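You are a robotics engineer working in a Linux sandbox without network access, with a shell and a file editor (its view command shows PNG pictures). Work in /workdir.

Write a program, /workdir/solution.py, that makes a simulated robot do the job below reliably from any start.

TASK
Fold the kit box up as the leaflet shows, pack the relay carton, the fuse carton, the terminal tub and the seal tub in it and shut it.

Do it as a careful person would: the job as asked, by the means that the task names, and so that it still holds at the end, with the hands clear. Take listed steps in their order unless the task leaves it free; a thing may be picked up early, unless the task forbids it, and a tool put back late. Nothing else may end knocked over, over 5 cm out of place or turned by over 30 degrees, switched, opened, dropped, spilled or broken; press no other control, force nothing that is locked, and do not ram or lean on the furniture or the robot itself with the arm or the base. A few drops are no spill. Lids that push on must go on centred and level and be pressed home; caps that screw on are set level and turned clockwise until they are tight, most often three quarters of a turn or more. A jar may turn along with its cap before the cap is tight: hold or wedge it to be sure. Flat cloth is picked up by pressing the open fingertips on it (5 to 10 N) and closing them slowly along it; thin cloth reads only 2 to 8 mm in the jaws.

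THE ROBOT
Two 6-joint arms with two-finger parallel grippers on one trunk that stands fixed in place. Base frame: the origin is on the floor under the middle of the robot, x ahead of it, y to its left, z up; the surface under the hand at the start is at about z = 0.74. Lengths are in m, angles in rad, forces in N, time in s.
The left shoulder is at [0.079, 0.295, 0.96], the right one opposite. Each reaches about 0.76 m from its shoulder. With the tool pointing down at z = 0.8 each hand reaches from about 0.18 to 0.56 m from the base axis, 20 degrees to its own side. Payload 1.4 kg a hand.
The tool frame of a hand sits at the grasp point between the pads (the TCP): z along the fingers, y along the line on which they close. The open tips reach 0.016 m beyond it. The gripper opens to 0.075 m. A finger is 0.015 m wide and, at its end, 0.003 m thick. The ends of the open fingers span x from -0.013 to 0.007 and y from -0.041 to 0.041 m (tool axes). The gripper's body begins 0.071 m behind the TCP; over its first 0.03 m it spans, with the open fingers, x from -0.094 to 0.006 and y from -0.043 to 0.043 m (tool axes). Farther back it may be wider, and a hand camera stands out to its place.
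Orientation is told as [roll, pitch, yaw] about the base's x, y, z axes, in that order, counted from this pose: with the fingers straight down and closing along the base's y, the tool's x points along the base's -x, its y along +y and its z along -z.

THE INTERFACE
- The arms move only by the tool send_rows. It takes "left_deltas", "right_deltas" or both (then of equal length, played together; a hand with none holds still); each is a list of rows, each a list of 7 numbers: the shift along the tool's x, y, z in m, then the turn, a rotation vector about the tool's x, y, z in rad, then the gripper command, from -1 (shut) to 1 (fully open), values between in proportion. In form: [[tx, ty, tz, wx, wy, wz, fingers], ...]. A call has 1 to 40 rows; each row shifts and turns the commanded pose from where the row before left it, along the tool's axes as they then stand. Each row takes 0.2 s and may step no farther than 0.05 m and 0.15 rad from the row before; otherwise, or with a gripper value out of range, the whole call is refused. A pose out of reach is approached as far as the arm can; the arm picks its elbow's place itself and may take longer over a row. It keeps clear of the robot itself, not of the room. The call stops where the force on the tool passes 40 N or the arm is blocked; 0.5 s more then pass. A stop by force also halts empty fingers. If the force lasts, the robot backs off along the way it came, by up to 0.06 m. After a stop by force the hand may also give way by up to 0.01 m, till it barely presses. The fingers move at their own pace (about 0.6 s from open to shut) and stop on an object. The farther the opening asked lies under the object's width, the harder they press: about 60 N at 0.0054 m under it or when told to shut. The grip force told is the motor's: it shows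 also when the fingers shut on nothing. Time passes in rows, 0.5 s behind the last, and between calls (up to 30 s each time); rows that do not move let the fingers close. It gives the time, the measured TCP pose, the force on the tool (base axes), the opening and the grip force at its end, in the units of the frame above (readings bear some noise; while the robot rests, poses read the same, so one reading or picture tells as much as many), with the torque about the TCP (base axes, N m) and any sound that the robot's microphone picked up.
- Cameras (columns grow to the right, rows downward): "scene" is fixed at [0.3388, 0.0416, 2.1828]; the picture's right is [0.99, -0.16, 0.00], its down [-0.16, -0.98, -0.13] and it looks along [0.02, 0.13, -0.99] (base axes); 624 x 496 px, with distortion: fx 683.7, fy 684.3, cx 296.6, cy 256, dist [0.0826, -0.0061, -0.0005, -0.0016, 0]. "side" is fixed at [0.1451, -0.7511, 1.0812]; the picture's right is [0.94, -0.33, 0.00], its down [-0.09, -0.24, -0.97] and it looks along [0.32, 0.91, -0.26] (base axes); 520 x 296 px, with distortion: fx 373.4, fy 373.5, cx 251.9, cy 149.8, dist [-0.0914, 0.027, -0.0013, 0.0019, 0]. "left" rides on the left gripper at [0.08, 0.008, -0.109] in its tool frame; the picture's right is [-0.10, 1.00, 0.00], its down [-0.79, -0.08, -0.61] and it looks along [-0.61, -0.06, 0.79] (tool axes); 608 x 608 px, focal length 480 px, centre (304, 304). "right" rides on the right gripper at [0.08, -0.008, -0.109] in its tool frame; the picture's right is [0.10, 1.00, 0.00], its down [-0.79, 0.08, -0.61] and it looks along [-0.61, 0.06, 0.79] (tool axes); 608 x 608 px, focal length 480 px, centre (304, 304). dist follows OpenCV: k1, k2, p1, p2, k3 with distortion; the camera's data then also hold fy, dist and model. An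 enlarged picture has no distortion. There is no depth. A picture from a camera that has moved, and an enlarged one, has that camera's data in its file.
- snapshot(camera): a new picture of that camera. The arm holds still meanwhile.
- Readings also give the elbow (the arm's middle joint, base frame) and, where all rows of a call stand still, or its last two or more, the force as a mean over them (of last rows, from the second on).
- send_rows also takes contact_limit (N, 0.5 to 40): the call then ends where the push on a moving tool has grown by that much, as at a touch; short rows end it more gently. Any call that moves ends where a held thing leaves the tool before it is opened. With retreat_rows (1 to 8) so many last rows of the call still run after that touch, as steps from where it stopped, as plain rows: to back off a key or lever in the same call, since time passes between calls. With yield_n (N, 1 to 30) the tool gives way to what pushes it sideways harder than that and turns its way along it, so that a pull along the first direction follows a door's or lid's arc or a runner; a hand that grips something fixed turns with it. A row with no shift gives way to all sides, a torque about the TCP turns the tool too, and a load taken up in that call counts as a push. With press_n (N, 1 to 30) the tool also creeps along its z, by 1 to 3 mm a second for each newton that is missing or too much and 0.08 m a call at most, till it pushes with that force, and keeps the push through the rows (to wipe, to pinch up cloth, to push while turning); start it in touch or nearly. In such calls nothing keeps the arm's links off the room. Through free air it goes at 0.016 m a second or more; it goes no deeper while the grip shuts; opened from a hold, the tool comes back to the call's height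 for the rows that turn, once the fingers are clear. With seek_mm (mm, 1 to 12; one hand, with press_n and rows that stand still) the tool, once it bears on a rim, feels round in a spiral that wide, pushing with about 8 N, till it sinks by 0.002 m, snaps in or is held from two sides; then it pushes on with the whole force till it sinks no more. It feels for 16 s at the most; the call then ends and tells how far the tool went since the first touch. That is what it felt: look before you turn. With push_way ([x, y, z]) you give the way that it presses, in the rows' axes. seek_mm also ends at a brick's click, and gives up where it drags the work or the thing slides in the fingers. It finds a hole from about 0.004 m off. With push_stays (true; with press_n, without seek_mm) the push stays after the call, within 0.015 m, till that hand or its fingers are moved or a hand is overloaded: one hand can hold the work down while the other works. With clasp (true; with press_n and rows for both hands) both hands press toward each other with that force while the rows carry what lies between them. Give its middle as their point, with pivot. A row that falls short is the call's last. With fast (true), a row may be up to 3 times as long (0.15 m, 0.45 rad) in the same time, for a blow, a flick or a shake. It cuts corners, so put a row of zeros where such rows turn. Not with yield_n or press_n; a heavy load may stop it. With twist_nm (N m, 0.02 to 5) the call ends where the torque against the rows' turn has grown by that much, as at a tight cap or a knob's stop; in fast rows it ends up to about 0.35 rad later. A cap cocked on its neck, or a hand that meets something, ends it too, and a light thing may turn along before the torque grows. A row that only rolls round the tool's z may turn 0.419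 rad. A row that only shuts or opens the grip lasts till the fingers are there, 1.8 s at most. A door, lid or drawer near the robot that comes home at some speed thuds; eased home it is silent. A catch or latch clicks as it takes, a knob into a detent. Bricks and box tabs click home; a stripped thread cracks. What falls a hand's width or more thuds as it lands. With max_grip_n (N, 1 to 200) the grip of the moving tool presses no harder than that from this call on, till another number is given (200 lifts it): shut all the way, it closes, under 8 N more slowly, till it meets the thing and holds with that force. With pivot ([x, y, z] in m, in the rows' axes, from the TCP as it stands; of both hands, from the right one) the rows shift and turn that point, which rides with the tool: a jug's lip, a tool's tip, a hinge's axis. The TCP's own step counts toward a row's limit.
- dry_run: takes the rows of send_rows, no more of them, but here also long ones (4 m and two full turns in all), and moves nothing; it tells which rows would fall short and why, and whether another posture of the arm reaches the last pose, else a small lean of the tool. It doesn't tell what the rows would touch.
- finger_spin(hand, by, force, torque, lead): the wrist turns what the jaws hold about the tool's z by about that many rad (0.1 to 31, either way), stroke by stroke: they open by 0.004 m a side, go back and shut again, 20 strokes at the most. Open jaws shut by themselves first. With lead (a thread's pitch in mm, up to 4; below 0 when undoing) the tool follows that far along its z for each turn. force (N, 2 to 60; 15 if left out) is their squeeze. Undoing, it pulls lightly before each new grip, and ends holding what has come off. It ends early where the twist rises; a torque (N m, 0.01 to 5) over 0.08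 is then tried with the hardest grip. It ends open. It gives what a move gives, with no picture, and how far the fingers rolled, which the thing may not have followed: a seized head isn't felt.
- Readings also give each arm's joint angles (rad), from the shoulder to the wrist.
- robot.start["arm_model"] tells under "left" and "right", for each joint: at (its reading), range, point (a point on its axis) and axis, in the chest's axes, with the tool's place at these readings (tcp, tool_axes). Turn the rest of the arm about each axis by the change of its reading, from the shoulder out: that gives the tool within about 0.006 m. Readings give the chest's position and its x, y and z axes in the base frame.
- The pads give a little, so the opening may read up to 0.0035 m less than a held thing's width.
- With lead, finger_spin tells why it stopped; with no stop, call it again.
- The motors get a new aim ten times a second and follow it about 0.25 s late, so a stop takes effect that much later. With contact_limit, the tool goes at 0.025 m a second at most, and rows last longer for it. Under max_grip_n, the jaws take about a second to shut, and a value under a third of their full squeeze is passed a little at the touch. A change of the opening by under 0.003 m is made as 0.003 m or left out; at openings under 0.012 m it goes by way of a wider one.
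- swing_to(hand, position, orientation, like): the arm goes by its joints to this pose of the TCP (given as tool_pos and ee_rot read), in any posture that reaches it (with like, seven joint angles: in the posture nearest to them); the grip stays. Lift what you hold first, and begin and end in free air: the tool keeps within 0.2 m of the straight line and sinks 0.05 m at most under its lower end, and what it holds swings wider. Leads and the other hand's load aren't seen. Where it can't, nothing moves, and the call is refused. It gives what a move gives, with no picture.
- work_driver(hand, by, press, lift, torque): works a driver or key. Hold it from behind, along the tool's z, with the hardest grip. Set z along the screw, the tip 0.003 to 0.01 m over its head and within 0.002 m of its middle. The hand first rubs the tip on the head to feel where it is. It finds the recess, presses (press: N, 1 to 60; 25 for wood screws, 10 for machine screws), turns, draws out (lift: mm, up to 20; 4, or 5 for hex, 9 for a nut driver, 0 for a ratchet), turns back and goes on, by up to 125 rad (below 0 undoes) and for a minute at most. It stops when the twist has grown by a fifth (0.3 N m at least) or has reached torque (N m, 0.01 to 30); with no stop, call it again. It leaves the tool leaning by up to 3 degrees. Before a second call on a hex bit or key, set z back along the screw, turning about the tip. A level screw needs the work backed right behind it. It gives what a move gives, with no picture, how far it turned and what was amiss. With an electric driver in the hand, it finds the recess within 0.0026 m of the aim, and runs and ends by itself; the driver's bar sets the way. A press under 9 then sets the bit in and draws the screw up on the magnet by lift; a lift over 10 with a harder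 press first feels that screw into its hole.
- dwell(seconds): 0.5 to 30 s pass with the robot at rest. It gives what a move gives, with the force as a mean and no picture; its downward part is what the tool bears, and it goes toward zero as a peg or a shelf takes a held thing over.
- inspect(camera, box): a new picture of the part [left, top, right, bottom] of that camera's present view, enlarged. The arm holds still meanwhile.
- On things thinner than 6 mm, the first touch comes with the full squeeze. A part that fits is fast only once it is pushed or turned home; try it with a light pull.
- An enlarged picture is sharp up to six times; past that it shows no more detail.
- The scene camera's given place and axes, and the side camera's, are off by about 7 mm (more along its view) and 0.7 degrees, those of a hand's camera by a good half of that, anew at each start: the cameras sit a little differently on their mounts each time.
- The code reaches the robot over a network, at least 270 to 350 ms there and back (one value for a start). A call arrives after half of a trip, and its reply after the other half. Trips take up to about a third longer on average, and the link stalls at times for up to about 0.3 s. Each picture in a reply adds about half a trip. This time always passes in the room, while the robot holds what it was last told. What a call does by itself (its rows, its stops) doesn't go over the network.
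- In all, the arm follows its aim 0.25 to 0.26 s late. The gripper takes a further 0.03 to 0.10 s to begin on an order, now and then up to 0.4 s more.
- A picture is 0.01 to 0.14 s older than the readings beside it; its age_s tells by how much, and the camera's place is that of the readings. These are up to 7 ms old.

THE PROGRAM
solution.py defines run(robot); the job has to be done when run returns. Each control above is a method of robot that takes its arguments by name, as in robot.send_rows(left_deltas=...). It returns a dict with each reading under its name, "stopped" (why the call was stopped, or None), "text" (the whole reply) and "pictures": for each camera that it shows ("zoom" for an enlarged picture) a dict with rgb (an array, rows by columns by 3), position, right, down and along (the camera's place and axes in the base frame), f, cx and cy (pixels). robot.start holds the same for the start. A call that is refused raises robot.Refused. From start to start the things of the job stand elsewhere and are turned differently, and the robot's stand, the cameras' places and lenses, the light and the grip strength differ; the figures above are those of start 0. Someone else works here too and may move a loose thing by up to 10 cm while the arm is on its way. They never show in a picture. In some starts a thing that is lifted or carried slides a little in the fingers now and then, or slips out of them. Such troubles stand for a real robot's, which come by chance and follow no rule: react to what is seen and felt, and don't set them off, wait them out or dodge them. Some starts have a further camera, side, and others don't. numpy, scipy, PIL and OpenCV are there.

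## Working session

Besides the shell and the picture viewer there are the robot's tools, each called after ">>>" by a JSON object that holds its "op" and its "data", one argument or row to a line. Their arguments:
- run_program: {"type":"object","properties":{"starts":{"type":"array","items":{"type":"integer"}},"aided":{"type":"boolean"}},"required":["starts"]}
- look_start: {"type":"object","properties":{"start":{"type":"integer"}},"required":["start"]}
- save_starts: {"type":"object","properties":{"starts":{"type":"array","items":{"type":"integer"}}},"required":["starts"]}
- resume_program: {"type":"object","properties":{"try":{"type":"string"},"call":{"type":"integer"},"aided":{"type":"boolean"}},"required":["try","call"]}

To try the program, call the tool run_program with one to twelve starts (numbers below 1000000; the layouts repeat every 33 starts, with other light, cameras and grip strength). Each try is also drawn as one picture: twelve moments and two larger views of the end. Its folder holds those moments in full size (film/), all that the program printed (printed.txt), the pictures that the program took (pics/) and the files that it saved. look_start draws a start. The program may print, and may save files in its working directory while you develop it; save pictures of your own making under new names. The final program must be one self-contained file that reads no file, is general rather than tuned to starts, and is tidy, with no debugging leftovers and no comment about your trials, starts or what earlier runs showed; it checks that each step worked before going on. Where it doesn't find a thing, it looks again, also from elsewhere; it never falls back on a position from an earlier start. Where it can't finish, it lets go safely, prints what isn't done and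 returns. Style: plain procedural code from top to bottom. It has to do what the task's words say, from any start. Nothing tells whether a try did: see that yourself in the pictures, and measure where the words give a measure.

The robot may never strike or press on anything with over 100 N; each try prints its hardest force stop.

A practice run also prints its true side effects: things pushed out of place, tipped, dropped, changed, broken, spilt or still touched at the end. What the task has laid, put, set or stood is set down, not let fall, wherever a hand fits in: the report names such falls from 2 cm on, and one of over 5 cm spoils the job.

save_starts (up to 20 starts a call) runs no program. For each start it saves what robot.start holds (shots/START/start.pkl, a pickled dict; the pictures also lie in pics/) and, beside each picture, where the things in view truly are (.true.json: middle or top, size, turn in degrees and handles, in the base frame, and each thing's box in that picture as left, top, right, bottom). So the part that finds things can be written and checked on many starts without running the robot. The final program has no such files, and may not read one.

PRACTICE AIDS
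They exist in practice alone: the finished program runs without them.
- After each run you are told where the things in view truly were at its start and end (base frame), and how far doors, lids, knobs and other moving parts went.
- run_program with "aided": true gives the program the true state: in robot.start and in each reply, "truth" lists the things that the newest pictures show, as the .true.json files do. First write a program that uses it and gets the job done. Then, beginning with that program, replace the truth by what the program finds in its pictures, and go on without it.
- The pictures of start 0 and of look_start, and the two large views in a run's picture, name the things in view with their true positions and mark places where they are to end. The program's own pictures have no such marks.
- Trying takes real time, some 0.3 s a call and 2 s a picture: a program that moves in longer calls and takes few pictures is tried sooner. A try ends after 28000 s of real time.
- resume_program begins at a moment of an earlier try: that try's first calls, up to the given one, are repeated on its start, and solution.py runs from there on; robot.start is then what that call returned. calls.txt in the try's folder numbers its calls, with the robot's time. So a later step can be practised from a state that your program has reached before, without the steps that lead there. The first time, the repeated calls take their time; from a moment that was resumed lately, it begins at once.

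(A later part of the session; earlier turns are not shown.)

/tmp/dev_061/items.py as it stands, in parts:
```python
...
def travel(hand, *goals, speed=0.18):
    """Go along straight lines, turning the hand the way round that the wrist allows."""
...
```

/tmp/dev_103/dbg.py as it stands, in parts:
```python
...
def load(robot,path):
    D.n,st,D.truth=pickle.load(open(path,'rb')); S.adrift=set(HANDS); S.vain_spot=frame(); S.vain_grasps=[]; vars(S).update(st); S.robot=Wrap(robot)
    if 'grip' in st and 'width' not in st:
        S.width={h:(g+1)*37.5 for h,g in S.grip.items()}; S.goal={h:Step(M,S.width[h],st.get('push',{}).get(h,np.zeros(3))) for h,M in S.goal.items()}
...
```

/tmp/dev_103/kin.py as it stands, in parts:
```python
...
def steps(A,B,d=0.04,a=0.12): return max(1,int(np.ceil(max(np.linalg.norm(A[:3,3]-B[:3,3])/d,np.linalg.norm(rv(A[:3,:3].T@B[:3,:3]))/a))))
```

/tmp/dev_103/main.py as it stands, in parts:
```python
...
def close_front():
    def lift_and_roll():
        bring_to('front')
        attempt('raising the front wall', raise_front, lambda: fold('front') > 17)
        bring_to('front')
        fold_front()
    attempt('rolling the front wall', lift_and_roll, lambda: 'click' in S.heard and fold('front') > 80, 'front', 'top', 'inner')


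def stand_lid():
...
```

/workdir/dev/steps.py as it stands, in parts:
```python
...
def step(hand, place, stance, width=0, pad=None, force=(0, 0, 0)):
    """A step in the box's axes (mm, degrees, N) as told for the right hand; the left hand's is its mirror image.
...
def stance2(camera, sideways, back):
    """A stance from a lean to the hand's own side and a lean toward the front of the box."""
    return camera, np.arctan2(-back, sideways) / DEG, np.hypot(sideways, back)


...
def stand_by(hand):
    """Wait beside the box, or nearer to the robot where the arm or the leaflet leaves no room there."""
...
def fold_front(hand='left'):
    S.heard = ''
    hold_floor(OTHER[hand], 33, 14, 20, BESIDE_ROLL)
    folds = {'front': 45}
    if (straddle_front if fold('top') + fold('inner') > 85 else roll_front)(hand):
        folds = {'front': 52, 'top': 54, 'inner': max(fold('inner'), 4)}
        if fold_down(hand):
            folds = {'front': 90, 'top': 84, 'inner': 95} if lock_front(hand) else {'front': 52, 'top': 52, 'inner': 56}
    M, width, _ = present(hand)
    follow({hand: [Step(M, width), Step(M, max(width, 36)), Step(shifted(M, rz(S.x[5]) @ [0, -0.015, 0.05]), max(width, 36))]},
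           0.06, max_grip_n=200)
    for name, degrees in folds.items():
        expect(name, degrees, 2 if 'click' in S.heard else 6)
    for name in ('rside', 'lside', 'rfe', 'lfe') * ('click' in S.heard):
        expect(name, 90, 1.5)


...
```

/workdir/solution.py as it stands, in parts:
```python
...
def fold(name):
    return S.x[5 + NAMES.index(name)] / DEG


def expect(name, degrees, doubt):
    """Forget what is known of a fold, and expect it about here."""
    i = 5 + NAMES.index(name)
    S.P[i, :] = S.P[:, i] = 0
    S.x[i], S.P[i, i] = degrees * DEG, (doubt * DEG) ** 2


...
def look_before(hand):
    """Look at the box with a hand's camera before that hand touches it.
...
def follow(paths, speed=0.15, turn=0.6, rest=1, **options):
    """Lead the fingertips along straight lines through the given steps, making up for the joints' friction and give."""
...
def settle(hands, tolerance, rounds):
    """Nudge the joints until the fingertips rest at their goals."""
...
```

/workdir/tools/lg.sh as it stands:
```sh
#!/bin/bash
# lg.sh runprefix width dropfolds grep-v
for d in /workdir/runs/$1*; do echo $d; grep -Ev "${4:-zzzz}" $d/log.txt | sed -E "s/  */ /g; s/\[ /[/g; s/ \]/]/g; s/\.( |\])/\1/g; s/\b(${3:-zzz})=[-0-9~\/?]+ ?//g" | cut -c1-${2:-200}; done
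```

```bash
cd /workdir && cp dev/sol_103.txt solution.py; tools/lg.sh 108 150 'rside|lside|rfe|lfe|rbe|lbe' 'lift_hand|travel|wait|\] run' | sed -E 's/\([0-9 y t-]+\)//'
```

```text
/workdir/runs/108_start315
[386] look right True fit 0.89 n522 r5 c0 [2.4 1.3 -0.1] box [440 -31.4] -90.4  front=90/89 top=84/79 inner=95/100
[390] settle R[30 -58.7 53.5] e[-0 1.3 0.5] F[2 -2 -2] w0 | front=89 top=79 inner=100 
[393] PRESSED -60 10 R[29.2 -60.9 45.5] e[-0.8 -0.9 -0.5] F[-1 3 13] w0 | front=89 top=79 inner=100 
[396] FREE R[29.8 -63.4 55.8] e[-0.2 -3.4 -2.2] F[1 0 -2] w0 | front=89 top=79 inner=100 
[400] settle R[30.3 -59.4 52.4] e[0.3 0.6 -0.6] F[0 0 -2] w0 | front=89 top=79 inner=100 
[403] PRESSED -60 20 R[33.5 -60.5 41.7] e[3.5 -0.5 -4.3] F[0 2 22] w0 | front=89 top=86 inner=93 
[406] FREE R[31.6 -61.1 52.3] e[1.6 -1.1 -5.7] F[0 0 -2] w0 | front=89 top=87 inner=92 
[409] settle R[30.7 -59.8 52.6] e[0.7 0.2 -0.4] F[0 -1 -1] w0 | front=89 top=87 inner=92 
[412] PRESSED -60 28 R[34 -64.8 36.2] e[4 -4.8 -9.8] F[-2 3 29] w0 | front=89 top=91 inner=88 
[415] FREE R[32 -60.9 56.9] e[2 -0.9 -1.1] F[1 1 -1] w0 | front=89 top=91 inner=88 
[419] settle R[30.5 -60.3 52.4] e[0.5 -2.3 -0.6] F[-1 2 -1] w0 | front=89 top=91 inner=88 
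[422] PRESSED -58 28 R[32.3 -64.1 37.4] e[2.3 -6.1 -8.6] F[-2 3 29] w0 | front=89 top=92 inner=87 
[425] FREE R[29.2 -59.4 54.9] e[-0.8 -1.4 -3.1] F[0 0 -2] w0 | front=89 top=92 inner=87 
[429] settle R[30.1 -57.9 52.5] e[0.1 0.1 -0.5] F[-4 4 -1] w0 | front=89 top=92 inner=87 
[432] PRESSED -58 28 R[33.1 -63.2 35.8] e[3.1 -5.2 -10.2] F[-1 0 29] w0 | front=89 top=93 inner=86 
[435] FREE R[31.5 -59.6 54.6] e[1.5 -1.6 -3.4] F[0 1 -2] w0 | front=89 top=93 inner=86 
[437] LATER R[30.4 -57.3 57.3] e[0.4 0.7 -0.7] F[-1 1 -1] w0 | front=89 top=93 inner=86 
```

```bash
cd /workdir; python - <<'E'
import sys,glob,pickle
sys.path.insert(0,'dev')
import core
r=[]
for p in glob.glob('runs/0[7-9]*/ck_close_front.pkl')+glob.glob('runs/1*/ck_close_front.pkl'):
    n,st,tr=pickle.load(open(p,'rb'))
    r.append((round((st['x'][0]-0.06-st['edge'])*1000),int(p.split('start')[1].split('/')[0])%33,round(st['edge']*1000),round(st['x'][0]*1000),round(st['x'][1]*1000)))
r.sort(); print(len(r)); print(r[:14])
E
sed -n '/^def raise_lid/,/^def take_lid/p' dev/steps.py | head -40
```

```text
74
[(63, 8, 302, 425, -51), (68, 8, 308, 436, -44), (71, 25, 314, 444, -27), (73, 2, 304, 437, -27), (76, 29, 308, 443, -26), (77, 31, 302, 438, -73), (79, 25, 304, 443, -25), (82, 17, 304, 447, -32), (82, 18, 298, 440, -32), (85, 18, 302, 447, -37), (90, 16, 292, 443, -90), (91, 2, 292, 444, -29), (118, 13, 260, 438, -48), (119, 4, 256, 435, -124)]
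def raise_lid(place):
    def under(back=0, lid=0, out=0, push=0):
        angle = back + lid
        point, _ = on_blank('lid', (96 + out, np.interp(angle, (30, 90), (168, 196)), -1.5), back=back, lid=lid)
        point += [0, 7 * sin(angle), -18 * max(cos(angle), 0)]
        point[2] = max(point[2], 4)
        return step('right', point, stance2(-90, 52, 12), 0, force=(0, -push * sin(angle), push * cos(angle)))
    take_wall('left')
    follow({'left': [on_wall('left', 57, 0)]}, 0.05)
    shift_box('left', place)
    slip_under('right', under(out=45), under())
    follow({'left': [on_wall('left', 26, 0)]}, 0.05)
    set_grip('left', 30)
    follow({'left': [on_wall('left', 70, 30)]})
    hold_floor('left', 32, -12, 18, stance2(20, 26, 14), False)
    follow({'right': [under(b, 5, 0, f) for b, f in ((10, 3), (20, 3), (35, 2), (50, 1.5), (65, 1.5), (80, 1.5), (92, 2))]}, 0.05)
    follow({'right': [under(91, a, 0, f) for a, f in ((15, 4), (28, 4), (40, 3))]}, 0.05)
    wait(10)
    follow({'right': [under(b, a) for b, a in ((75, 30), (60, 24), (45, 15))] + [under(42, 12, 45)]}, 0.06)
    expect('back', 48, 6)
    expect('lid', 20, 6)


def sloped(slope):
    """The folds of back wall and lid when the lid is drawn from its rest to this slope."""
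    extra = slope - fold('back') - fold('lid')
    return {'back': fold('back') + 0.6 * extra, 'lid': fold('lid') + 0.4 * extra}


def on_flap(hand, width=0, back_off=0, slope=86, flap=0, place=(52, 220), bearing=215):
    return pinch(hand, 'flap', place, bearing, 1, width, back_off, **sloped(slope), flap=flap)


def take_lid(upright=86):
```

```bash
cd /workdir && python - <<'E'
s=open('dev/steps.py').read()
new='''def seat_front(hand='right'):
    """Press on the inner edge of the locked front wall, so that its tabs go fully home and its top lies level."""
    def P(z, push=0):
        return step(hand, (30, -60.5, z), stance2(-90, 12, 0), force=(0, 0, -push))
    travel(hand, P(90), P(60))
    look_before(hand)
    follow({hand: [P(53)]}, 0.05)
    settle([hand], 0.001, 3)
    follow({hand: [P(47), P(46, 24)]}, 0.03, rest=8)
    follow({hand: [P(47), P(62)]}, 0.04)
    expect('top', 89, 2)
    expect('inner', 90, 2)
    stand_by(hand)


def raise_lid(place):'''
s=s.replace("def raise_lid(place):",new).replace("{'front': 90, 'top': 84, 'inner': 95}","{'front': 90, 'top': 80, 'inner': 99}")
open('dev/steps.py','w').write(s)
s=open('dev/main.py').read()
s=s.replace("fold('front') > 80, 'front', 'top', 'inner')\n","fold('front') > 80, 'front', 'top', 'inner')\n    seat_front()\n")
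open('dev/main.py','w').write(s)
E
grep -n "'top'\|'inner'" dev/steps.py dev/items.py dev/main.py | cut -c1-170; cp /tmp/solution_dev.py solution.py; rm -rf /tmp/dev_109; cp -r dev /tmp/dev_109
```

```text
dev/steps.py:248:        point, _ = on_blank('inner', (60 + out, -151, -1.5 - np.interp(front, (0, 75), (11, 27))), front=front, top=0, inner=0)
dev/steps.py:289:        y, z, slope = roll_point(*np.maximum([front, top, inner], [fold('front'), fold('top'), fold('inner')]), 13, lean - 10)
dev/steps.py:363:    if (straddle_front if fold('top') + fold('inner') > 85 else roll_front)(hand):
dev/steps.py:364:        folds = {'front': 52, 'top': 54, 'inner': max(fold('inner'), 4)}
dev/steps.py:366:            folds = {'front': 90, 'top': 80, 'inner': 99} if lock_front(hand) else {'front': 52, 'top': 52, 'inner': 56}
dev/steps.py:386:    expect('top', 89, 2)
dev/steps.py:387:    expect('inner', 90, 2)
dev/main.py:68:    attempt('rolling the front wall', lift_and_roll, lambda: 'click' in S.heard and fold('front') > 80, 'front', 'top', 'inner')
```

>>> {"op": "run_program", "data": {
  "starts": [424,425,426,427,428,429,430,431,432,549,443,455],
  "aided": true
}}

```text
start 424: the program ran to its end; ended at 1334 s after 559 calls; force stops 0; side effects: none; picture: runs/109_start424/film.png
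truly, at the start (base frame, m): kit box middle [0.297, -0.1, 0.741], turned -95.0 degrees; relay carton middle [0.507, 0.176, 0.755], turned -149.0 degrees; kit box inside top [0.299, -0.1, 0.743], turned -95.0 degrees; fuse carton middle [0.341, 0.222, 0.75], turned -114.0 degrees; terminal tub middle [0.382, -0.38, 0.753], turned -134.0 degrees; seal tub middle [0.431, -0.296, 0.751], turned 36.0 degrees; kit box right side middle [0.288, -0.207, 0.741], turned to 0.0 degrees (shut 90.0, open 0.0); kit box right back ear middle [0.375, -0.215, 0.741], turned to 0.0 degrees (shut 90.0, open 0.0); kit box right front ear middle [0.198, -0.2, 0.741], turned to -0.0 degrees (shut 90.0, open 0.0); kit box left side middle [0.306, 0.008, 0.741], turned to 0.0 degrees (shut 90.0, open 0.0); kit box back wall middle [0.385, -0.107, 0.741], turned to -0.0 degrees (shut 90.0, open 0.0); kit box left front ear middle [0.216, 0.016, 0.741], turned to -0.0 degrees (shut 90.0, open 0.0); kit box right lid wing middle [0.462, -0.212, 0.741], turned to 0.0 degrees (shut 90.0, open 0.0); kit box left back ear middle [0.393, 0.0, 0.741], turned to 0.0 degrees (shut 90.0, open 0.0); kit box front wall middle [0.209, -0.092, 0.741], turned to -0.0 degrees (shut 90.0, open 0.0); kit box lid middle [0.468, -0.114, 0.741], turned to -0.0 degrees (shut 90.0, open 0.0)
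truly, at the end (base frame, m): kit box middle [0.373, 0.002, 0.741], turned -93.0 degrees; relay carton middle [0.399, 0.036, 0.758], turned 88.0 degrees; kit box inside top [0.375, 0.002, 0.743], turned -93.0 degrees; fuse carton middle [0.354, 0.037, 0.753], turned -93.0 degrees; terminal tub middle [0.39, -0.042, 0.756], turned 122.0 degrees; seal tub middle [0.348, -0.014, 0.754], turned -78.0 degrees; kit box left front ear middle [0.313, 0.065, 0.763], turned to 89.5 degrees (shut 90.0, open 0.0); kit box right front ear middle [0.307, -0.055, 0.763], turned to 89.5 degrees (shut 90.0, open 0.0); kit box right side middle [0.369, -0.085, 0.763], turned to 89.2 degrees (shut 90.0, open 0.0); kit box left side middle [0.377, 0.089, 0.763], turned to 89.2 degrees (shut 90.0, open 0.0); kit box right lid wing middle [0.374, -0.078, 0.769], turned to 96.3 degrees (shut 90.0, open 0.0); kit box left lid wing middle [0.381, 0.081, 0.769], turned to 97.7 degrees (shut 90.0, open 0.0); kit box wall top middle [0.31, 0.005, 0.785], turned to 89.5 degrees (shut 90.0, open 0.0); kit box front wall middle [0.306, 0.005, 0.763], turned to 89.3 degrees (shut 90.0, open 0.0); kit box lid flap middle [0.318, 0.005, 0.767], turned to 86.5 degrees (shut 90.0, open 0.0); kit box inner wall middle [0.314, 0.005, 0.763], turned to 89.5 degrees (shut 90.0, open 0.0)
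truly, parts that move: kit box right side turns from 90 (shut) to 0 (open) degrees: 0 at the start, 0 to 145.4 on the way, 89.2 at the end; kit box right back ear turns from 90 (shut) to 0 (open) degrees: 0 at the start, -26.3 to 154.8 on the way, 89.3 at the end; kit box right front ear turns from 90 (shut) to 0 (open) degrees: -0 at the start, -26.4 to 146.6 on the way, 89.5 at the end; kit box left side turns from 90 (shut) to 0 (open) degrees: 0 at the start, 0 to 142.1 on the way, 89.2 at the end; kit box back wall turns from 90 (shut) to 0 (open) degrees: -0 at the start, -0.4 to 90.6 on the way, 87.1 at the end; kit box left front ear turns from 90 (shut) to 0 (open) degrees: -0 at the start, -17.1 to 144.6 on the way, 89.5 at the end; kit box right lid wing turns from 90 (shut) to 0 (open) degrees: 0 at the start, 0 to 164 on the way, 96.3 at the end; kit box left back ear turns from 90 (shut) to 0 (open) degrees: 0 at the start, -17.1 to 154.9 on the way, 89.3 at the end
done  | rside=89 lside=89 rfe=90 lfe=90 front=89 top=90 inner=90 rwing=96 lwing=98 flap=86 (373 2 741 y-93 t0)

start 425: the program ran to its end; ended at 1232 s after 516 calls; force stops 0; side effects: none; picture: runs/109_start425/film.png
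truly, at the start (base frame, m): kit box middle [0.449, 0.027, 0.741], turned -107.0 degrees; relay carton middle [0.457, 0.205, 0.755], turned -33.0 degrees; kit box inside top [0.451, 0.026, 0.743], turned -107.0 degrees; fuse carton middle [0.367, 0.242, 0.75], turned -13.0 degrees; terminal tub middle [0.333, -0.176, 0.753], turned 36.0 degrees; seal tub middle [0.541, -0.216, 0.751], turned -82.0 degrees; kit box inner wall middle [0.318, 0.067, 0.741], turned to -0.0 degrees (shut 90.0, open 0.0); kit box wall top middle [0.341, 0.06, 0.741], turned to -0.0 degrees (shut 90.0, open 0.0); kit box left front ear middle [0.395, 0.157, 0.741], turned to -0.0 degrees (shut 90.0, open 0.0); kit box front wall middle [0.365, 0.053, 0.741], turned to -0.0 degrees (shut 90.0, open 0.0); kit box right side middle [0.417, -0.077, 0.741], turned to 0.0 degrees (shut 90.0, open 0.0); kit box right front ear middle [0.331, -0.05, 0.741], turned to -0.0 degrees (shut 90.0, open 0.0); kit box right back ear middle [0.501, -0.102, 0.741], turned to 0.0 degrees (shut 90.0, open 0.0); kit box left side middle [0.481, 0.13, 0.741], turned to 0.0 degrees (shut 90.0, open 0.0); kit box right lid wing middle [0.587, -0.118, 0.741], turned to 0.0 degrees (shut 90.0, open 0.0); kit box back wall middle [0.534, 0.001, 0.741], turned to -0.0 degrees (shut 90.0, open 0.0)
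truly, at the end (base frame, m): kit box middle [0.373, 0.012, 0.741], turned -90.0 degrees; relay carton middle [0.394, 0.047, 0.758], turned -89.0 degrees; kit box inside top [0.374, 0.012, 0.743], turned -90.0 degrees; fuse carton middle [0.348, 0.045, 0.753], turned -89.0 degrees; terminal tub middle [0.394, -0.034, 0.756], turned -79.0 degrees; seal tub middle [0.35, -0.009, 0.754], turned -179.0 degrees; kit box left front ear middle [0.309, 0.072, 0.763], turned to 89.5 degrees (shut 90.0, open 0.0); kit box left side middle [0.372, 0.099, 0.763], turned to 89.1 degrees (shut 90.0, open 0.0); kit box left lid wing middle [0.377, 0.092, 0.769], turned to 97.2 degrees (shut 90.0, open 0.0); kit box right front ear middle [0.31, -0.048, 0.763], turned to 89.5 degrees (shut 90.0, open 0.0); kit box right side middle [0.373, -0.074, 0.763], turned to 89.1 degrees (shut 90.0, open 0.0); kit box right lid wing middle [0.378, -0.067, 0.769], turned to 97.2 degrees (shut 90.0, open 0.0); kit box wall top middle [0.309, 0.012, 0.785], turned to 89.5 degrees (shut 90.0, open 0.0); kit box front wall middle [0.306, 0.012, 0.763], turned to 89.3 degrees (shut 90.0, open 0.0); kit box lid flap middle [0.317, 0.012, 0.767], turned to 86.5 degrees (shut 90.0, open 0.0); kit box inner wall middle [0.313, 0.012, 0.763], turned to 89.5 degrees (shut 90.0, open 0.0)
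truly, parts that move: kit box inner wall turns from 90 (shut) to 0 (open) degrees: -0 at the start, -0 to 110.4 on the way, 89.5 at the end; kit box wall top turns from 90 (shut) to 0 (open) degrees: -0 at the start, -0 to 98.4 on the way, 89.5 at the end; kit box left front ear turns from 90 (shut) to 0 (open) degrees: -0 at the start, -20.1 to 142 on the way, 89.5 at the end; kit box front wall turns from 90 (shut) to 0 (open) degrees: -0 at the start, -0 to 91 on the way, 89.3 at the end; kit box right side turns from 90 (shut) to 0 (open) degrees: 0 at the start, 0 to 145.4 on the way, 89.1 at the end; kit box right front ear turns from 90 (shut) to 0 (open) degrees: -0 at the start, -26.2 to 147.3 on the way, 89.5 at the end; kit box right back ear turns from 90 (shut) to 0 (open) degrees: 0 at the start, -26.2 to 154 on the way, 89.3 at the end; kit box left side turns from 90 (shut) to 0 (open) degrees: 0 at the start, 0 to 143.1 on the way, 89.1 at the end
done  | rside=89 lside=89 rfe=90 lfe=90 front=89 top=90 inner=90 rwing=97 lwing=97 flap=86 (373 12 741 y-90 t0)

start 426: the program ran to its end; ended at 1224 s after 546 calls; force stops 0; side effects: none; picture: runs/109_start426/film.png
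truly, at the start (base frame, m): kit box middle [0.37, -0.126, 0.741], turned -115.0 degrees; relay carton middle [0.413, 0.096, 0.755], turned 112.0 degrees; kit box inside top [0.372, -0.127, 0.743], turned -115.0 degrees; fuse carton middle [0.271, 0.19, 0.75], turned -34.0 degrees; terminal tub middle [0.326, -0.334, 0.753], turned -169.0 degrees; seal tub middle [0.354, -0.423, 0.751], turned -105.0 degrees; kit box right back ear middle [0.403, -0.261, 0.741], turned to 0.0 degrees (shut 90.0, open 0.0); kit box left front ear middle [0.335, 0.01, 0.741], turned to -0.0 degrees (shut 90.0, open 0.0); kit box right side middle [0.324, -0.224, 0.741], turned to 0.0 degrees (shut 90.0, open 0.0); kit box right lid wing middle [0.486, -0.289, 0.741], turned to 0.0 degrees (shut 90.0, open 0.0); kit box inner wall middle [0.246, -0.067, 0.741], turned to 0.0 degrees (shut 90.0, open 0.0); kit box wall top middle [0.268, -0.078, 0.741], turned to -0.0 degrees (shut 90.0, open 0.0); kit box front wall middle [0.291, -0.088, 0.741], turned to -0.0 degrees (shut 90.0, open 0.0); kit box left side middle [0.417, -0.028, 0.741], turned to 0.0 degrees (shut 90.0, open 0.0); kit box right front ear middle [0.243, -0.185, 0.741], turned to -0.0 degrees (shut 90.0, open 0.0); kit box back wall middle [0.45, -0.164, 0.741], turned to -0.0 degrees (shut 90.0, open 0.0)
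truly, at the end (base frame, m): kit box middle [0.383, 0.011, 0.741], turned -92.0 degrees; relay carton middle [0.406, 0.046, 0.758], turned 94.0 degrees; kit box inside top [0.384, 0.01, 0.743], turned -92.0 degrees; fuse carton middle [0.358, 0.048, 0.753], turned -92.0 degrees; terminal tub middle [0.401, -0.037, 0.756], turned 92.0 degrees; seal tub middle [0.358, -0.01, 0.754], turned 105.0 degrees; kit box left front ear middle [0.322, 0.073, 0.763], turned to 89.5 degrees (shut 90.0, open 0.0); kit box right front ear middle [0.317, -0.047, 0.763], turned to 89.5 degrees (shut 90.0, open 0.0); kit box right side middle [0.379, -0.076, 0.763], turned to 89.1 degrees (shut 90.0, open 0.0); kit box left side middle [0.386, 0.097, 0.763], turned to 89.1 degrees (shut 90.0, open 0.0); kit box right lid wing middle [0.384, -0.07, 0.769], turned to 96.7 degrees (shut 90.0, open 0.0); kit box left lid wing middle [0.39, 0.09, 0.769], turned to 97.7 degrees (shut 90.0, open 0.0); kit box wall top middle [0.319, 0.013, 0.785], turned to 89.0 degrees (shut 90.0, open 0.0); kit box front wall middle [0.316, 0.013, 0.763], turned to 89.3 degrees (shut 90.0, open 0.0); kit box lid flap middle [0.327, 0.013, 0.767], turned to 86.5 degrees (shut 90.0, open 0.0); kit box inner wall middle [0.323, 0.013, 0.763], turned to 90.0 degrees (shut 90.0, open 0.0)
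truly, parts that move: kit box right back ear turns from 90 (shut) to 0 (open) degrees: 0 at the start, -26.5 to 152.9 on the way, 89.3 at the end; kit box left front ear turns from 90 (shut) to 0 (open) degrees: -0 at the start, -19.7 to 140.9 on the way, 89.5 at the end; kit box right side turns from 90 (shut) to 0 (open) degrees: 0 at the start, 0 to 145.5 on the way, 89.1 at the end; kit box right lid wing turns from 90 (shut) to 0 (open) degrees: 0 at the start, 0 to 163.9 on the way, 96.7 at the end; kit box inner wall turns from 90 (shut) to 0 (open) degrees: 0 at the start, 0 to 108.5 on the way, 90 at the end; kit box wall top turns from 90 (shut) to 0 (open) degrees: -0 at the start, -0 to 97.9 on the way, 89 at the end; kit box front wall turns from 90 (shut) to 0 (open) degrees: -0 at the start, -0 to 91.1 on the way, 89.3 at the end; kit box left side turns from 90 (shut) to 0 (open) degrees: 0 at the start, 0 to 143 on the way, 89.1 at the end
done  | rside=89 lside=89 rfe=90 lfe=90 front=89 top=89 inner=90 rwing=97 lwing=98 flap=86 (383 11 741 y-92 t0)

start 427: the program ran to its end; ended at 1247 s after 529 calls; force stops 0; side effects: none; picture: runs/109_start427/film.png
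truly, at the start (base frame, m): kit box middle [0.449, -0.089, 0.741], turned -93.0 degrees; relay carton middle [0.554, 0.172, 0.755], turned -77.0 degrees; kit box inside top [0.451, -0.089, 0.743], turned -93.0 degrees; fuse carton middle [0.398, 0.132, 0.75], turned 155.0 degrees; terminal tub middle [0.496, -0.476, 0.753], turned -68.0 degrees; seal tub middle [0.479, -0.356, 0.751], turned -120.0 degrees; kit box right front ear middle [0.352, -0.191, 0.741], turned to -0.0 degrees (shut 90.0, open 0.0); kit box right side middle [0.442, -0.197, 0.741], turned to 0.0 degrees (shut 90.0, open 0.0); kit box right back ear middle [0.53, -0.202, 0.741], turned to 0.0 degrees (shut 90.0, open 0.0); kit box front wall middle [0.361, -0.083, 0.741], turned to -0.0 degrees (shut 90.0, open 0.0); kit box wall top middle [0.336, -0.082, 0.741], turned to -0.0 degrees (shut 90.0, open 0.0); kit box inner wall middle [0.312, -0.08, 0.741], turned to -0.0 degrees (shut 90.0, open 0.0); kit box back wall middle [0.537, -0.094, 0.741], turned to -0.0 degrees (shut 90.0, open 0.0); kit box right lid wing middle [0.617, -0.197, 0.741], turned to 0.0 degrees (shut 90.0, open 0.0); kit box left front ear middle [0.365, 0.024, 0.741], turned to -0.0 degrees (shut 90.0, open 0.0); kit box left side middle [0.456, 0.019, 0.741], turned to 0.0 degrees (shut 90.0, open 0.0)
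truly, at the end (base frame, m): kit box middle [0.382, 0.002, 0.741], turned -91.0 degrees; relay carton middle [0.405, 0.042, 0.758], turned -92.0 degrees; kit box inside top [0.384, 0.002, 0.743], turned -91.0 degrees; fuse carton middle [0.359, 0.036, 0.753], turned 88.0 degrees; terminal tub middle [0.402, -0.042, 0.756], turned 145.0 degrees; seal tub middle [0.358, -0.02, 0.754], turned 66.0 degrees; kit box left front ear middle [0.32, 0.063, 0.763], turned to 89.5 degrees (shut 90.0, open 0.0); kit box left side middle [0.384, 0.089, 0.763], turned to 89.3 degrees (shut 90.0, open 0.0); kit box left lid wing middle [0.389, 0.083, 0.768], turned to 92.9 degrees (shut 90.0, open 0.0); kit box right front ear middle [0.318, -0.056, 0.763], turned to 89.5 degrees (shut 90.0, open 0.0); kit box right side middle [0.38, -0.085, 0.763], turned to 89.3 degrees (shut 90.0, open 0.0); kit box right lid wing middle [0.385, -0.078, 0.768], turned to 95.7 degrees (shut 90.0, open 0.0); kit box wall top middle [0.319, 0.003, 0.785], turned to 87.8 degrees (shut 90.0, open 0.0); kit box front wall middle [0.315, 0.003, 0.763], turned to 89.3 degrees (shut 90.0, open 0.0); kit box inner wall middle [0.323, 0.003, 0.764], turned to 91.3 degrees (shut 90.0, open 0.0); kit box lid flap middle [0.327, 0.003, 0.765], turned to 85.8 degrees (shut 90.0, open 0.0)
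truly, parts that move: kit box right front ear turns from 90 (shut) to 0 (open) degrees: -0 at the start, -26.6 to 149.1 on the way, 89.5 at the end; kit box right side turns from 90 (shut) to 0 (open) degrees: 0 at the start, 0 to 145.5 on the way, 89.3 at the end; kit box right back ear turns from 90 (shut) to 0 (open) degrees: 0 at the start, -26.5 to 157.9 on the way, 89.3 at the end; kit box front wall turns from 90 (shut) to 0 (open) degrees: -0 at the start, -0 to 91 on the way, 89.3 at the end; kit box wall top turns from 90 (shut) to 0 (open) degrees: -0 at the start, -0 to 98.5 on the way, 87.8 at the end; kit box inner wall turns from 90 (shut) to 0 (open) degrees: -0 at the start, -0 to 110.7 on the way, 91.3 at the end; kit box back wall turns from 90 (shut) to 0 (open) degrees: -0 at the start, -0.5 to 90.7 on the way, 87.1 at the end; kit box right lid wing turns from 90 (shut) to 0 (open) degrees: 0 at the start, -0.1 to 165.8 on the way, 95.7 at the end
done  | rside=89 lside=89 rfe=90 lfe=90 front=89 top=88 inner=91 rwing=96 lwing=93 flap=86 (382 2 741 y-91 t0)

start 428: the program ran to its end; ended at 1405 s after 605 calls; force stops 0; side effects: none; picture: runs/109_start428/film.png
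truly, at the start (base frame, m): kit box middle [0.481, -0.219, 0.741], turned -82.0 degrees; relay carton middle [0.382, -0.025, 0.755], turned -78.0 degrees; kit box inside top [0.482, -0.218, 0.743], turned -82.0 degrees; fuse carton middle [0.535, 0.153, 0.75], turned 11.0 degrees; terminal tub middle [0.316, -0.363, 0.753], turned 11.0 degrees; seal tub middle [0.316, -0.473, 0.751], turned -12.0 degrees; kit box inner wall middle [0.344, -0.239, 0.741], turned to 0.0 degrees (shut 90.0, open 0.0); kit box wall top middle [0.369, -0.235, 0.741], turned to -0.0 degrees (shut 90.0, open 0.0); kit box front wall middle [0.393, -0.232, 0.741], turned to -0.0 degrees (shut 90.0, open 0.0); kit box right front ear middle [0.407, -0.339, 0.741], turned to -0.0 degrees (shut 90.0, open 0.0); kit box left front ear middle [0.375, -0.125, 0.741], turned to -0.0 degrees (shut 90.0, open 0.0); kit box right side middle [0.497, -0.326, 0.741], turned to 0.0 degrees (shut 90.0, open 0.0); kit box left side middle [0.465, -0.112, 0.741], turned to 0.0 degrees (shut 90.0, open 0.0); kit box back wall middle [0.568, -0.206, 0.741], turned to -0.0 degrees (shut 90.0, open 0.0); kit box right back ear middle [0.583, -0.312, 0.741], turned to 0.0 degrees (shut 90.0, open 0.0)
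truly, at the end (base frame, m): kit box middle [0.377, 0.01, 0.741], turned -92.0 degrees; relay carton middle [0.4, 0.044, 0.758], turned -92.0 degrees; kit box inside top [0.379, 0.01, 0.743], turned -92.0 degrees; fuse carton middle [0.354, 0.049, 0.753], turned -92.0 degrees; terminal tub middle [0.398, -0.038, 0.756], turned -42.0 degrees; seal tub middle [0.356, -0.01, 0.754], turned -150.0 degrees; kit box left front ear middle [0.316, 0.071, 0.763], turned to 89.5 degrees (shut 90.0, open 0.0); kit box right front ear middle [0.312, -0.048, 0.763], turned to 89.5 degrees (shut 90.0, open 0.0); kit box left side middle [0.38, 0.096, 0.763], turned to 89.1 degrees (shut 90.0, open 0.0); kit box left lid wing middle [0.384, 0.09, 0.769], turned to 96.8 degrees (shut 90.0, open 0.0); kit box right side middle [0.375, -0.077, 0.763], turned to 89.1 degrees (shut 90.0, open 0.0); kit box right lid wing middle [0.379, -0.072, 0.768], turned to 92.9 degrees (shut 90.0, open 0.0); kit box wall top middle [0.314, 0.012, 0.785], turned to 88.7 degrees (shut 90.0, open 0.0); kit box front wall middle [0.31, 0.012, 0.763], turned to 89.3 degrees (shut 90.0, open 0.0); kit box lid flap middle [0.322, 0.011, 0.767], turned to 86.5 degrees (shut 90.0, open 0.0); kit box inner wall middle [0.318, 0.012, 0.764], turned to 90.4 degrees (shut 90.0, open 0.0)
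truly, parts that move: kit box inner wall turns from 90 (shut) to 0 (open) degrees: 0 at the start, 0 to 108.4 on the way, 90.4 at the end; kit box wall top turns from 90 (shut) to 0 (open) degrees: -0 at the start, -0 to 98.4 on the way, 88.7 at the end; kit box front wall turns from 90 (shut) to 0 (open) degrees: -0 at the start, -0.1 to 91.7 on the way, 89.3 at the end; kit box right front ear turns from 90 (shut) to 0 (open) degrees: -0 at the start, -21.7 to 142.1 on the way, 89.5 at the end; kit box left front ear turns from 90 (shut) to 0 (open) degrees: -0 at the start, -15.9 to 138.6 on the way, 89.5 at the end; kit box right side turns from 90 (shut) to 0 (open) degrees: 0 at the start, 0 to 143.7 on the way, 89.1 at the end; kit box left side turns from 90 (shut) to 0 (open) degrees: 0 at the start, -0.2 to 141.7 on the way, 89.1 at the end; kit box back wall turns from 90 (shut) to 0 (open) degrees: -0 at the start, -0.4 to 90.6 on the way, 87.1 at the end
done  | rside=89 lside=89 rfe=90 lfe=90 front=89 top=89 inner=90 rwing=93 lwing=97 flap=86 (377 10 741 y-92 t0)

start 429: the program ran to its end; ended at 1310 s after 545 calls; force stops 0; side effects: none; picture: runs/109_start429/film.png
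truly, at the start (base frame, m): kit box middle [0.438, 0.017, 0.741], turned -58.0 degrees; relay carton middle [0.48, 0.281, 0.755], turned 88.0 degrees; kit box inside top [0.44, 0.018, 0.743], turned -58.0 degrees; fuse carton middle [0.291, 0.241, 0.75], turned 20.0 degrees; terminal tub middle [0.332, -0.215, 0.753], turned -144.0 degrees; seal tub middle [0.605, -0.096, 0.751], turned 133.0 degrees; kit box inner wall middle [0.321, -0.055, 0.741], turned to 0.0 degrees (shut 90.0, open 0.0); kit box wall top middle [0.342, -0.042, 0.741], turned to -0.0 degrees (shut 90.0, open 0.0); kit box left side middle [0.382, 0.109, 0.741], turned to 0.0 degrees (shut 90.0, open 0.0); kit box front wall middle [0.363, -0.029, 0.741], turned to -0.0 degrees (shut 90.0, open 0.0); kit box right front ear middle [0.418, -0.122, 0.741], turned to -0.0 degrees (shut 90.0, open 0.0); kit box left back ear middle [0.456, 0.155, 0.741], turned to 0.0 degrees (shut 90.0, open 0.0); kit box left front ear middle [0.305, 0.062, 0.741], turned to -0.0 degrees (shut 90.0, open 0.0); kit box right side middle [0.495, -0.075, 0.741], turned to 0.0 degrees (shut 90.0, open 0.0); kit box left lid wing middle [0.535, 0.192, 0.741], turned to 0.0 degrees (shut 90.0, open 0.0); kit box back wall middle [0.514, 0.064, 0.741], turned to -0.0 degrees (shut 90.0, open 0.0)
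truly, at the end (base frame, m): kit box middle [0.378, 0.002, 0.741], turned -91.0 degrees; relay carton middle [0.403, 0.039, 0.758], turned 93.0 degrees; kit box inside top [0.379, 0.002, 0.743], turned -91.0 degrees; fuse carton middle [0.355, 0.04, 0.753], turned -91.0 degrees; terminal tub middle [0.396, -0.044, 0.756], turned 97.0 degrees; seal tub middle [0.353, -0.019, 0.754], turned -53.0 degrees; kit box left front ear middle [0.315, 0.063, 0.763], turned to 89.5 degrees (shut 90.0, open 0.0); kit box left side middle [0.379, 0.089, 0.763], turned to 89.1 degrees (shut 90.0, open 0.0); kit box right front ear middle [0.313, -0.057, 0.763], turned to 89.5 degrees (shut 90.0, open 0.0); kit box left lid wing middle [0.383, 0.083, 0.768], turned to 93.6 degrees (shut 90.0, open 0.0); kit box right side middle [0.376, -0.085, 0.763], turned to 89.1 degrees (shut 90.0, open 0.0); kit box right lid wing middle [0.381, -0.079, 0.769], turned to 95.8 degrees (shut 90.0, open 0.0); kit box wall top middle [0.314, 0.003, 0.785], turned to 89.1 degrees (shut 90.0, open 0.0); kit box front wall middle [0.311, 0.003, 0.763], turned to 89.3 degrees (shut 90.0, open 0.0); kit box lid flap middle [0.323, 0.003, 0.767], turned to 86.5 degrees (shut 90.0, open 0.0); kit box inner wall middle [0.318, 0.003, 0.763], turned to 90.0 degrees (shut 90.0, open 0.0)
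truly, parts that move: kit box inner wall turns from 90 (shut) to 0 (open) degrees: 0 at the start, 0 to 110.4 on the way, 90 at the end; kit box wall top turns from 90 (shut) to 0 (open) degrees: -0 at the start, -0 to 97.7 on the way, 89.1 at the end; kit box left side turns from 90 (shut) to 0 (open) degrees: 0 at the start, -0.1 to 143.9 on the way, 89.1 at the end; kit box front wall turns from 90 (shut) to 0 (open) degrees: -0 at the start, -0 to 92.3 on the way, 89.3 at the end; kit box right front ear turns from 90 (shut) to 0 (open) degrees: -0 at the start, -21.1 to 139.6 on the way, 89.5 at the end; kit box left back ear turns from 90 (shut) to 0 (open) degrees: 0 at the start, -22.3 to 155.6 on the way, 89.3 at the end; kit box left front ear turns from 90 (shut) to 0 (open) degrees: -0 at the start, -22.4 to 145.5 on the way, 89.5 at the end; kit box right side turns from 90 (shut) to 0 (open) degrees: 0 at the start, 0 to 143.5 on the way, 89.1 at the end
done  | rside=89 lside=89 rfe=90 lfe=90 front=89 top=89 inner=90 rwing=96 lwing=94 flap=86 (378 2 741 y-91 t0)

start 430: the program ran to its end; ended at 1291 s after 555 calls; force stops 0; side effects: none; picture: runs/109_start430/film.png
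truly, at the start (base frame, m): kit box middle [0.365, -0.138, 0.741], turned -94.0 degrees; relay carton middle [0.379, 0.165, 0.755], turned 36.0 degrees; kit box inside top [0.367, -0.138, 0.743], turned -94.0 degrees; fuse carton middle [0.418, 0.097, 0.75], turned 164.0 degrees; terminal tub middle [0.453, -0.335, 0.753], turned -108.0 degrees; seal tub middle [0.36, -0.313, 0.751], turned 23.0 degrees; kit box left front ear middle [0.282, -0.025, 0.741], turned to -0.0 degrees (shut 90.0, open 0.0); kit box left side middle [0.372, -0.03, 0.741], turned to 0.0 degrees (shut 90.0, open 0.0); kit box right side middle [0.358, -0.246, 0.741], turned to 0.0 degrees (shut 90.0, open 0.0); kit box right front ear middle [0.268, -0.24, 0.741], turned to -0.0 degrees (shut 90.0, open 0.0); kit box front wall middle [0.277, -0.132, 0.741], turned to -0.0 degrees (shut 90.0, open 0.0); kit box wall top middle [0.252, -0.131, 0.741], turned to -0.0 degrees (shut 90.0, open 0.0); kit box inner wall middle [0.228, -0.129, 0.741], turned to 0.0 degrees (shut 90.0, open 0.0); kit box right back ear middle [0.446, -0.251, 0.741], turned to 0.0 degrees (shut 90.0, open 0.0); kit box left back ear middle [0.46, -0.036, 0.741], turned to 0.0 degrees (shut 90.0, open 0.0); kit box back wall middle [0.453, -0.144, 0.741], turned to -0.0 degrees (shut 90.0, open 0.0)
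truly, at the end (base frame, m): kit box middle [0.376, -0.002, 0.741], turned -91.0 degrees; relay carton middle [0.399, 0.036, 0.758], turned -92.0 degrees; kit box inside top [0.378, -0.002, 0.743], turned -91.0 degrees; fuse carton middle [0.354, 0.033, 0.753], turned 88.0 degrees; terminal tub middle [0.393, -0.049, 0.756], turned 133.0 degrees; kit box left front ear middle [0.315, 0.06, 0.763], turned to 89.5 degrees (shut 90.0, open 0.0); kit box right front ear middle [0.312, -0.06, 0.763], turned to 89.5 degrees (shut 90.0, open 0.0); kit box right side middle [0.374, -0.089, 0.763], turned to 89.1 degrees (shut 90.0, open 0.0); kit box left side middle [0.379, 0.085, 0.763], turned to 89.1 degrees (shut 90.0, open 0.0); kit box right lid wing middle [0.379, -0.082, 0.769], turned to 95.4 degrees (shut 90.0, open 0.0); kit box left lid wing middle [0.383, 0.079, 0.769], turned to 94.3 degrees (shut 90.0, open 0.0); kit box wall top middle [0.313, 0.0, 0.785], turned to 88.1 degrees (shut 90.0, open 0.0); kit box front wall middle [0.31, 0.0, 0.763], turned to 89.3 degrees (shut 90.0, open 0.0); kit box lid flap middle [0.321, 0.0, 0.768], turned to 86.6 degrees (shut 90.0, open 0.0); kit box inner wall middle [0.317, 0.0, 0.764], turned to 91.0 degrees (shut 90.0, open 0.0); kit box right back ear middle [0.438, -0.066, 0.763], turned to 89.3 degrees (shut 90.0, open 0.0)
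truly, parts that move: kit box left front ear turns from 90 (shut) to 0 (open) degrees: -0 at the start, -16.1 to 144.9 on the way, 89.5 at the end; kit box left side turns from 90 (shut) to 0 (open) degrees: 0 at the start, -0.1 to 141.8 on the way, 89.1 at the end; kit box right side turns from 90 (shut) to 0 (open) degrees: 0 at the start, 0 to 143.6 on the way, 89.1 at the end; kit box right front ear turns from 90 (shut) to 0 (open) degrees: -0 at the start, -21.6 to 149.8 on the way, 89.5 at the end; kit box front wall turns from 90 (shut) to 0 (open) degrees: -0 at the start, -0 to 91.2 on the way, 89.3 at the end; kit box wall top turns from 90 (shut) to 0 (open) degrees: -0 at the start, -0 to 98.4 on the way, 88.1 at the end; kit box inner wall turns from 90 (shut) to 0 (open) degrees: 0 at the start, 0 to 110 on the way, 91 at the end; kit box right back ear turns from 90 (shut) to 0 (open) degrees: 0 at the start, -21.6 to 154.9 on the way, 89.3 at the end
done  | rside=89 lside=89 rfe=90 lfe=90 front=89 top=88 inner=91 rwing=95 lwing=94 flap=87 (376 -2 741 y-91 t0)

start 431: the program ran to its end; ended at 1156 s after 497 calls; force stops 0; side effects: none; picture: runs/109_start431/film.png
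truly, at the start (base frame, m): kit box middle [0.444, 0.012, 0.741], turned -74.0 degrees; relay carton middle [0.414, 0.278, 0.755], turned 76.0 degrees; kit box inside top [0.446, 0.012, 0.743], turned -74.0 degrees; fuse carton middle [0.516, 0.301, 0.75], turned -23.0 degrees; terminal tub middle [0.356, -0.194, 0.753], turned -150.0 degrees; seal tub middle [0.526, -0.25, 0.751], turned 46.0 degrees; kit box inner wall middle [0.312, -0.025, 0.741], turned to -0.0 degrees (shut 90.0, open 0.0); kit box right front ear middle [0.387, -0.116, 0.741], turned to -0.0 degrees (shut 90.0, open 0.0); kit box wall top middle [0.335, -0.019, 0.741], turned to -0.0 degrees (shut 90.0, open 0.0); kit box front wall middle [0.359, -0.012, 0.741], turned to -0.0 degrees (shut 90.0, open 0.0); kit box right side middle [0.474, -0.092, 0.741], turned to 0.0 degrees (shut 90.0, open 0.0); kit box left front ear middle [0.328, 0.091, 0.741], turned to -0.0 degrees (shut 90.0, open 0.0); kit box left side middle [0.415, 0.116, 0.741], turned to 0.0 degrees (shut 90.0, open 0.0); kit box right back ear middle [0.558, -0.068, 0.741], turned to 0.0 degrees (shut 90.0, open 0.0); kit box back wall middle [0.529, 0.036, 0.741], turned to -0.0 degrees (shut 90.0, open 0.0); kit box left back ear middle [0.499, 0.14, 0.741], turned to 0.0 degrees (shut 90.0, open 0.0)
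truly, at the end (base frame, m): kit box middle [0.388, 0.013, 0.741], turned -90.0 degrees; relay carton middle [0.412, 0.05, 0.758], turned 90.0 degrees; kit box inside top [0.389, 0.013, 0.743], turned -90.0 degrees; fuse carton middle [0.366, 0.049, 0.753], turned -90.0 degrees; terminal tub middle [0.407, -0.031, 0.756], turned 104.0 degrees; seal tub middle [0.365, -0.005, 0.754], turned -50.0 degrees; kit box left front ear middle [0.324, 0.073, 0.763], turned to 89.5 degrees (shut 90.0, open 0.0); kit box right front ear middle [0.324, -0.047, 0.763], turned to 89.5 degrees (shut 90.0, open 0.0); kit box left side middle [0.388, 0.1, 0.763], turned to 89.1 degrees (shut 90.0, open 0.0); kit box left lid wing middle [0.392, 0.094, 0.768], turned to 92.5 degrees (shut 90.0, open 0.0); kit box right side middle [0.388, -0.074, 0.763], turned to 89.1 degrees (shut 90.0, open 0.0); kit box right lid wing middle [0.392, -0.068, 0.768], turned to 94.3 degrees (shut 90.0, open 0.0); kit box wall top middle [0.324, 0.013, 0.785], turned to 88.4 degrees (shut 90.0, open 0.0); kit box front wall middle [0.321, 0.013, 0.763], turned to 89.3 degrees (shut 90.0, open 0.0); kit box lid flap middle [0.332, 0.013, 0.767], turned to 86.4 degrees (shut 90.0, open 0.0); kit box inner wall middle [0.328, 0.013, 0.764], turned to 90.6 degrees (shut 90.0, open 0.0)
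truly, parts that move: kit box inner wall turns from 90 (shut) to 0 (open) degrees: -0 at the start, -0 to 110.9 on the way, 90.6 at the end; kit box right front ear turns from 90 (shut) to 0 (open) degrees: -0 at the start, -20.2 to 143.1 on the way, 89.5 at the end; kit box wall top turns from 90 (shut) to 0 (open) degrees: -0 at the start, -0 to 98.3 on the way, 88.4 at the end; kit box front wall turns from 90 (shut) to 0 (open) degrees: -0 at the start, -0 to 91.8 on the way, 89.3 at the end; kit box right side turns from 90 (shut) to 0 (open) degrees: 0 at the start, 0 to 143.2 on the way, 89.1 at the end; kit box left front ear turns from 90 (shut) to 0 (open) degrees: -0 at the start, -13.7 to 144 on the way, 89.5 at the end; kit box left side turns from 90 (shut) to 0 (open) degrees: 0 at the start, -0.1 to 140.9 on the way, 89.1 at the end; kit box right back ear turns from 90 (shut) to 0 (open) degrees: 0 at the start, -20.2 to 157 on the way, 89.3 at the end
done  | rside=89 lside=89 rfe=90 lfe=90 front=89 top=88 inner=91 rwing=94 lwing=92 flap=86 (388 13 741 y-90 t0)

start 432: the program ran to its end; ended at 1184 s after 516 calls; force stops 0; side effects: none; picture: runs/109_start432/film.png
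truly, at the start (base frame, m): kit box middle [0.423, -0.036, 0.741], turned -80.0 degrees; relay carton middle [0.474, 0.204, 0.755], turned 44.0 degrees; kit box inside top [0.425, -0.035, 0.743], turned -80.0 degrees; fuse carton middle [0.354, 0.131, 0.75], turned 147.0 degrees; terminal tub middle [0.435, -0.233, 0.753], turned -59.0 degrees; seal tub middle [0.307, -0.234, 0.751], turned -17.0 degrees; kit box right front ear middle [0.353, -0.158, 0.741], turned to -0.0 degrees (shut 90.0, open 0.0); kit box right side middle [0.442, -0.142, 0.741], turned to 0.0 degrees (shut 90.0, open 0.0); kit box front wall middle [0.336, -0.051, 0.741], turned to -0.0 degrees (shut 90.0, open 0.0); kit box wall top middle [0.312, -0.055, 0.741], turned to -0.0 degrees (shut 90.0, open 0.0); kit box inner wall middle [0.287, -0.059, 0.741], turned to 0.0 degrees (shut 90.0, open 0.0); kit box right back ear middle [0.528, -0.127, 0.741], turned to 0.0 degrees (shut 90.0, open 0.0); kit box back wall middle [0.51, -0.021, 0.741], turned to -0.0 degrees (shut 90.0, open 0.0); kit box left front ear middle [0.315, 0.055, 0.741], turned to -0.0 degrees (shut 90.0, open 0.0); kit box left side middle [0.404, 0.071, 0.741], turned to 0.0 degrees (shut 90.0, open 0.0); kit box right lid wing middle [0.611, -0.102, 0.741], turned to 0.0 degrees (shut 90.0, open 0.0)
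truly, at the end (base frame, m): kit box middle [0.382, 0.017, 0.741], turned -89.0 degrees; relay carton middle [0.403, 0.056, 0.758], turned -89.0 degrees; kit box inside top [0.383, 0.017, 0.743], turned -89.0 degrees; fuse carton middle [0.358, 0.057, 0.753], turned 90.0 degrees; terminal tub middle [0.401, -0.026, 0.756], turned 168.0 degrees; seal tub middle [0.358, -0.002, 0.754], turned -130.0 degrees; kit box left front ear middle [0.318, 0.076, 0.763], turned to 89.5 degrees (shut 90.0, open 0.0); kit box left side middle [0.381, 0.104, 0.763], turned to 89.1 degrees (shut 90.0, open 0.0); kit box left lid wing middle [0.385, 0.097, 0.769], turned to 97.9 degrees (shut 90.0, open 0.0); kit box right front ear middle [0.319, -0.044, 0.763], turned to 89.5 degrees (shut 90.0, open 0.0); kit box right side middle [0.382, -0.07, 0.763], turned to 89.1 degrees (shut 90.0, open 0.0); kit box right lid wing middle [0.387, -0.064, 0.769], turned to 94.8 degrees (shut 90.0, open 0.0); kit box wall top middle [0.318, 0.016, 0.785], turned to 89.1 degrees (shut 90.0, open 0.0); kit box front wall middle [0.315, 0.016, 0.763], turned to 89.3 degrees (shut 90.0, open 0.0); kit box lid flap middle [0.326, 0.016, 0.767], turned to 86.5 degrees (shut 90.0, open 0.0); kit box inner wall middle [0.322, 0.016, 0.763], turned to 90.0 degrees (shut 90.0, open 0.0)
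truly, parts that move: kit box right front ear turns from 90 (shut) to 0 (open) degrees: -0 at the start, -16.5 to 144.1 on the way, 89.5 at the end; kit box right side turns from 90 (shut) to 0 (open) degrees: 0 at the start, -0.1 to 141.9 on the way, 89.1 at the end; kit box front wall turns from 90 (shut) to 0 (open) degrees: -0 at the start, -0 to 92.7 on the way, 89.3 at the end; kit box wall top turns from 90 (shut) to 0 (open) degrees: -0 at the start, -0 to 98.3 on the way, 89.1 at the end; kit box inner wall turns from 90 (shut) to 0 (open) degrees: 0 at the start, 0 to 109.4 on the way, 90 at the end; kit box right back ear turns from 90 (shut) to 0 (open) degrees: 0 at the start, -16.5 to 157.1 on the way, 89.3 at the end; kit box back wall turns from 90 (shut) to 0 (open) degrees: -0 at the start, -0.4 to 90.6 on the way, 87.1 at the end; kit box left front ear turns from 90 (shut) to 0 (open) degrees: -0 at the start, -21.1 to 136.4 on the way, 89.5 at the end
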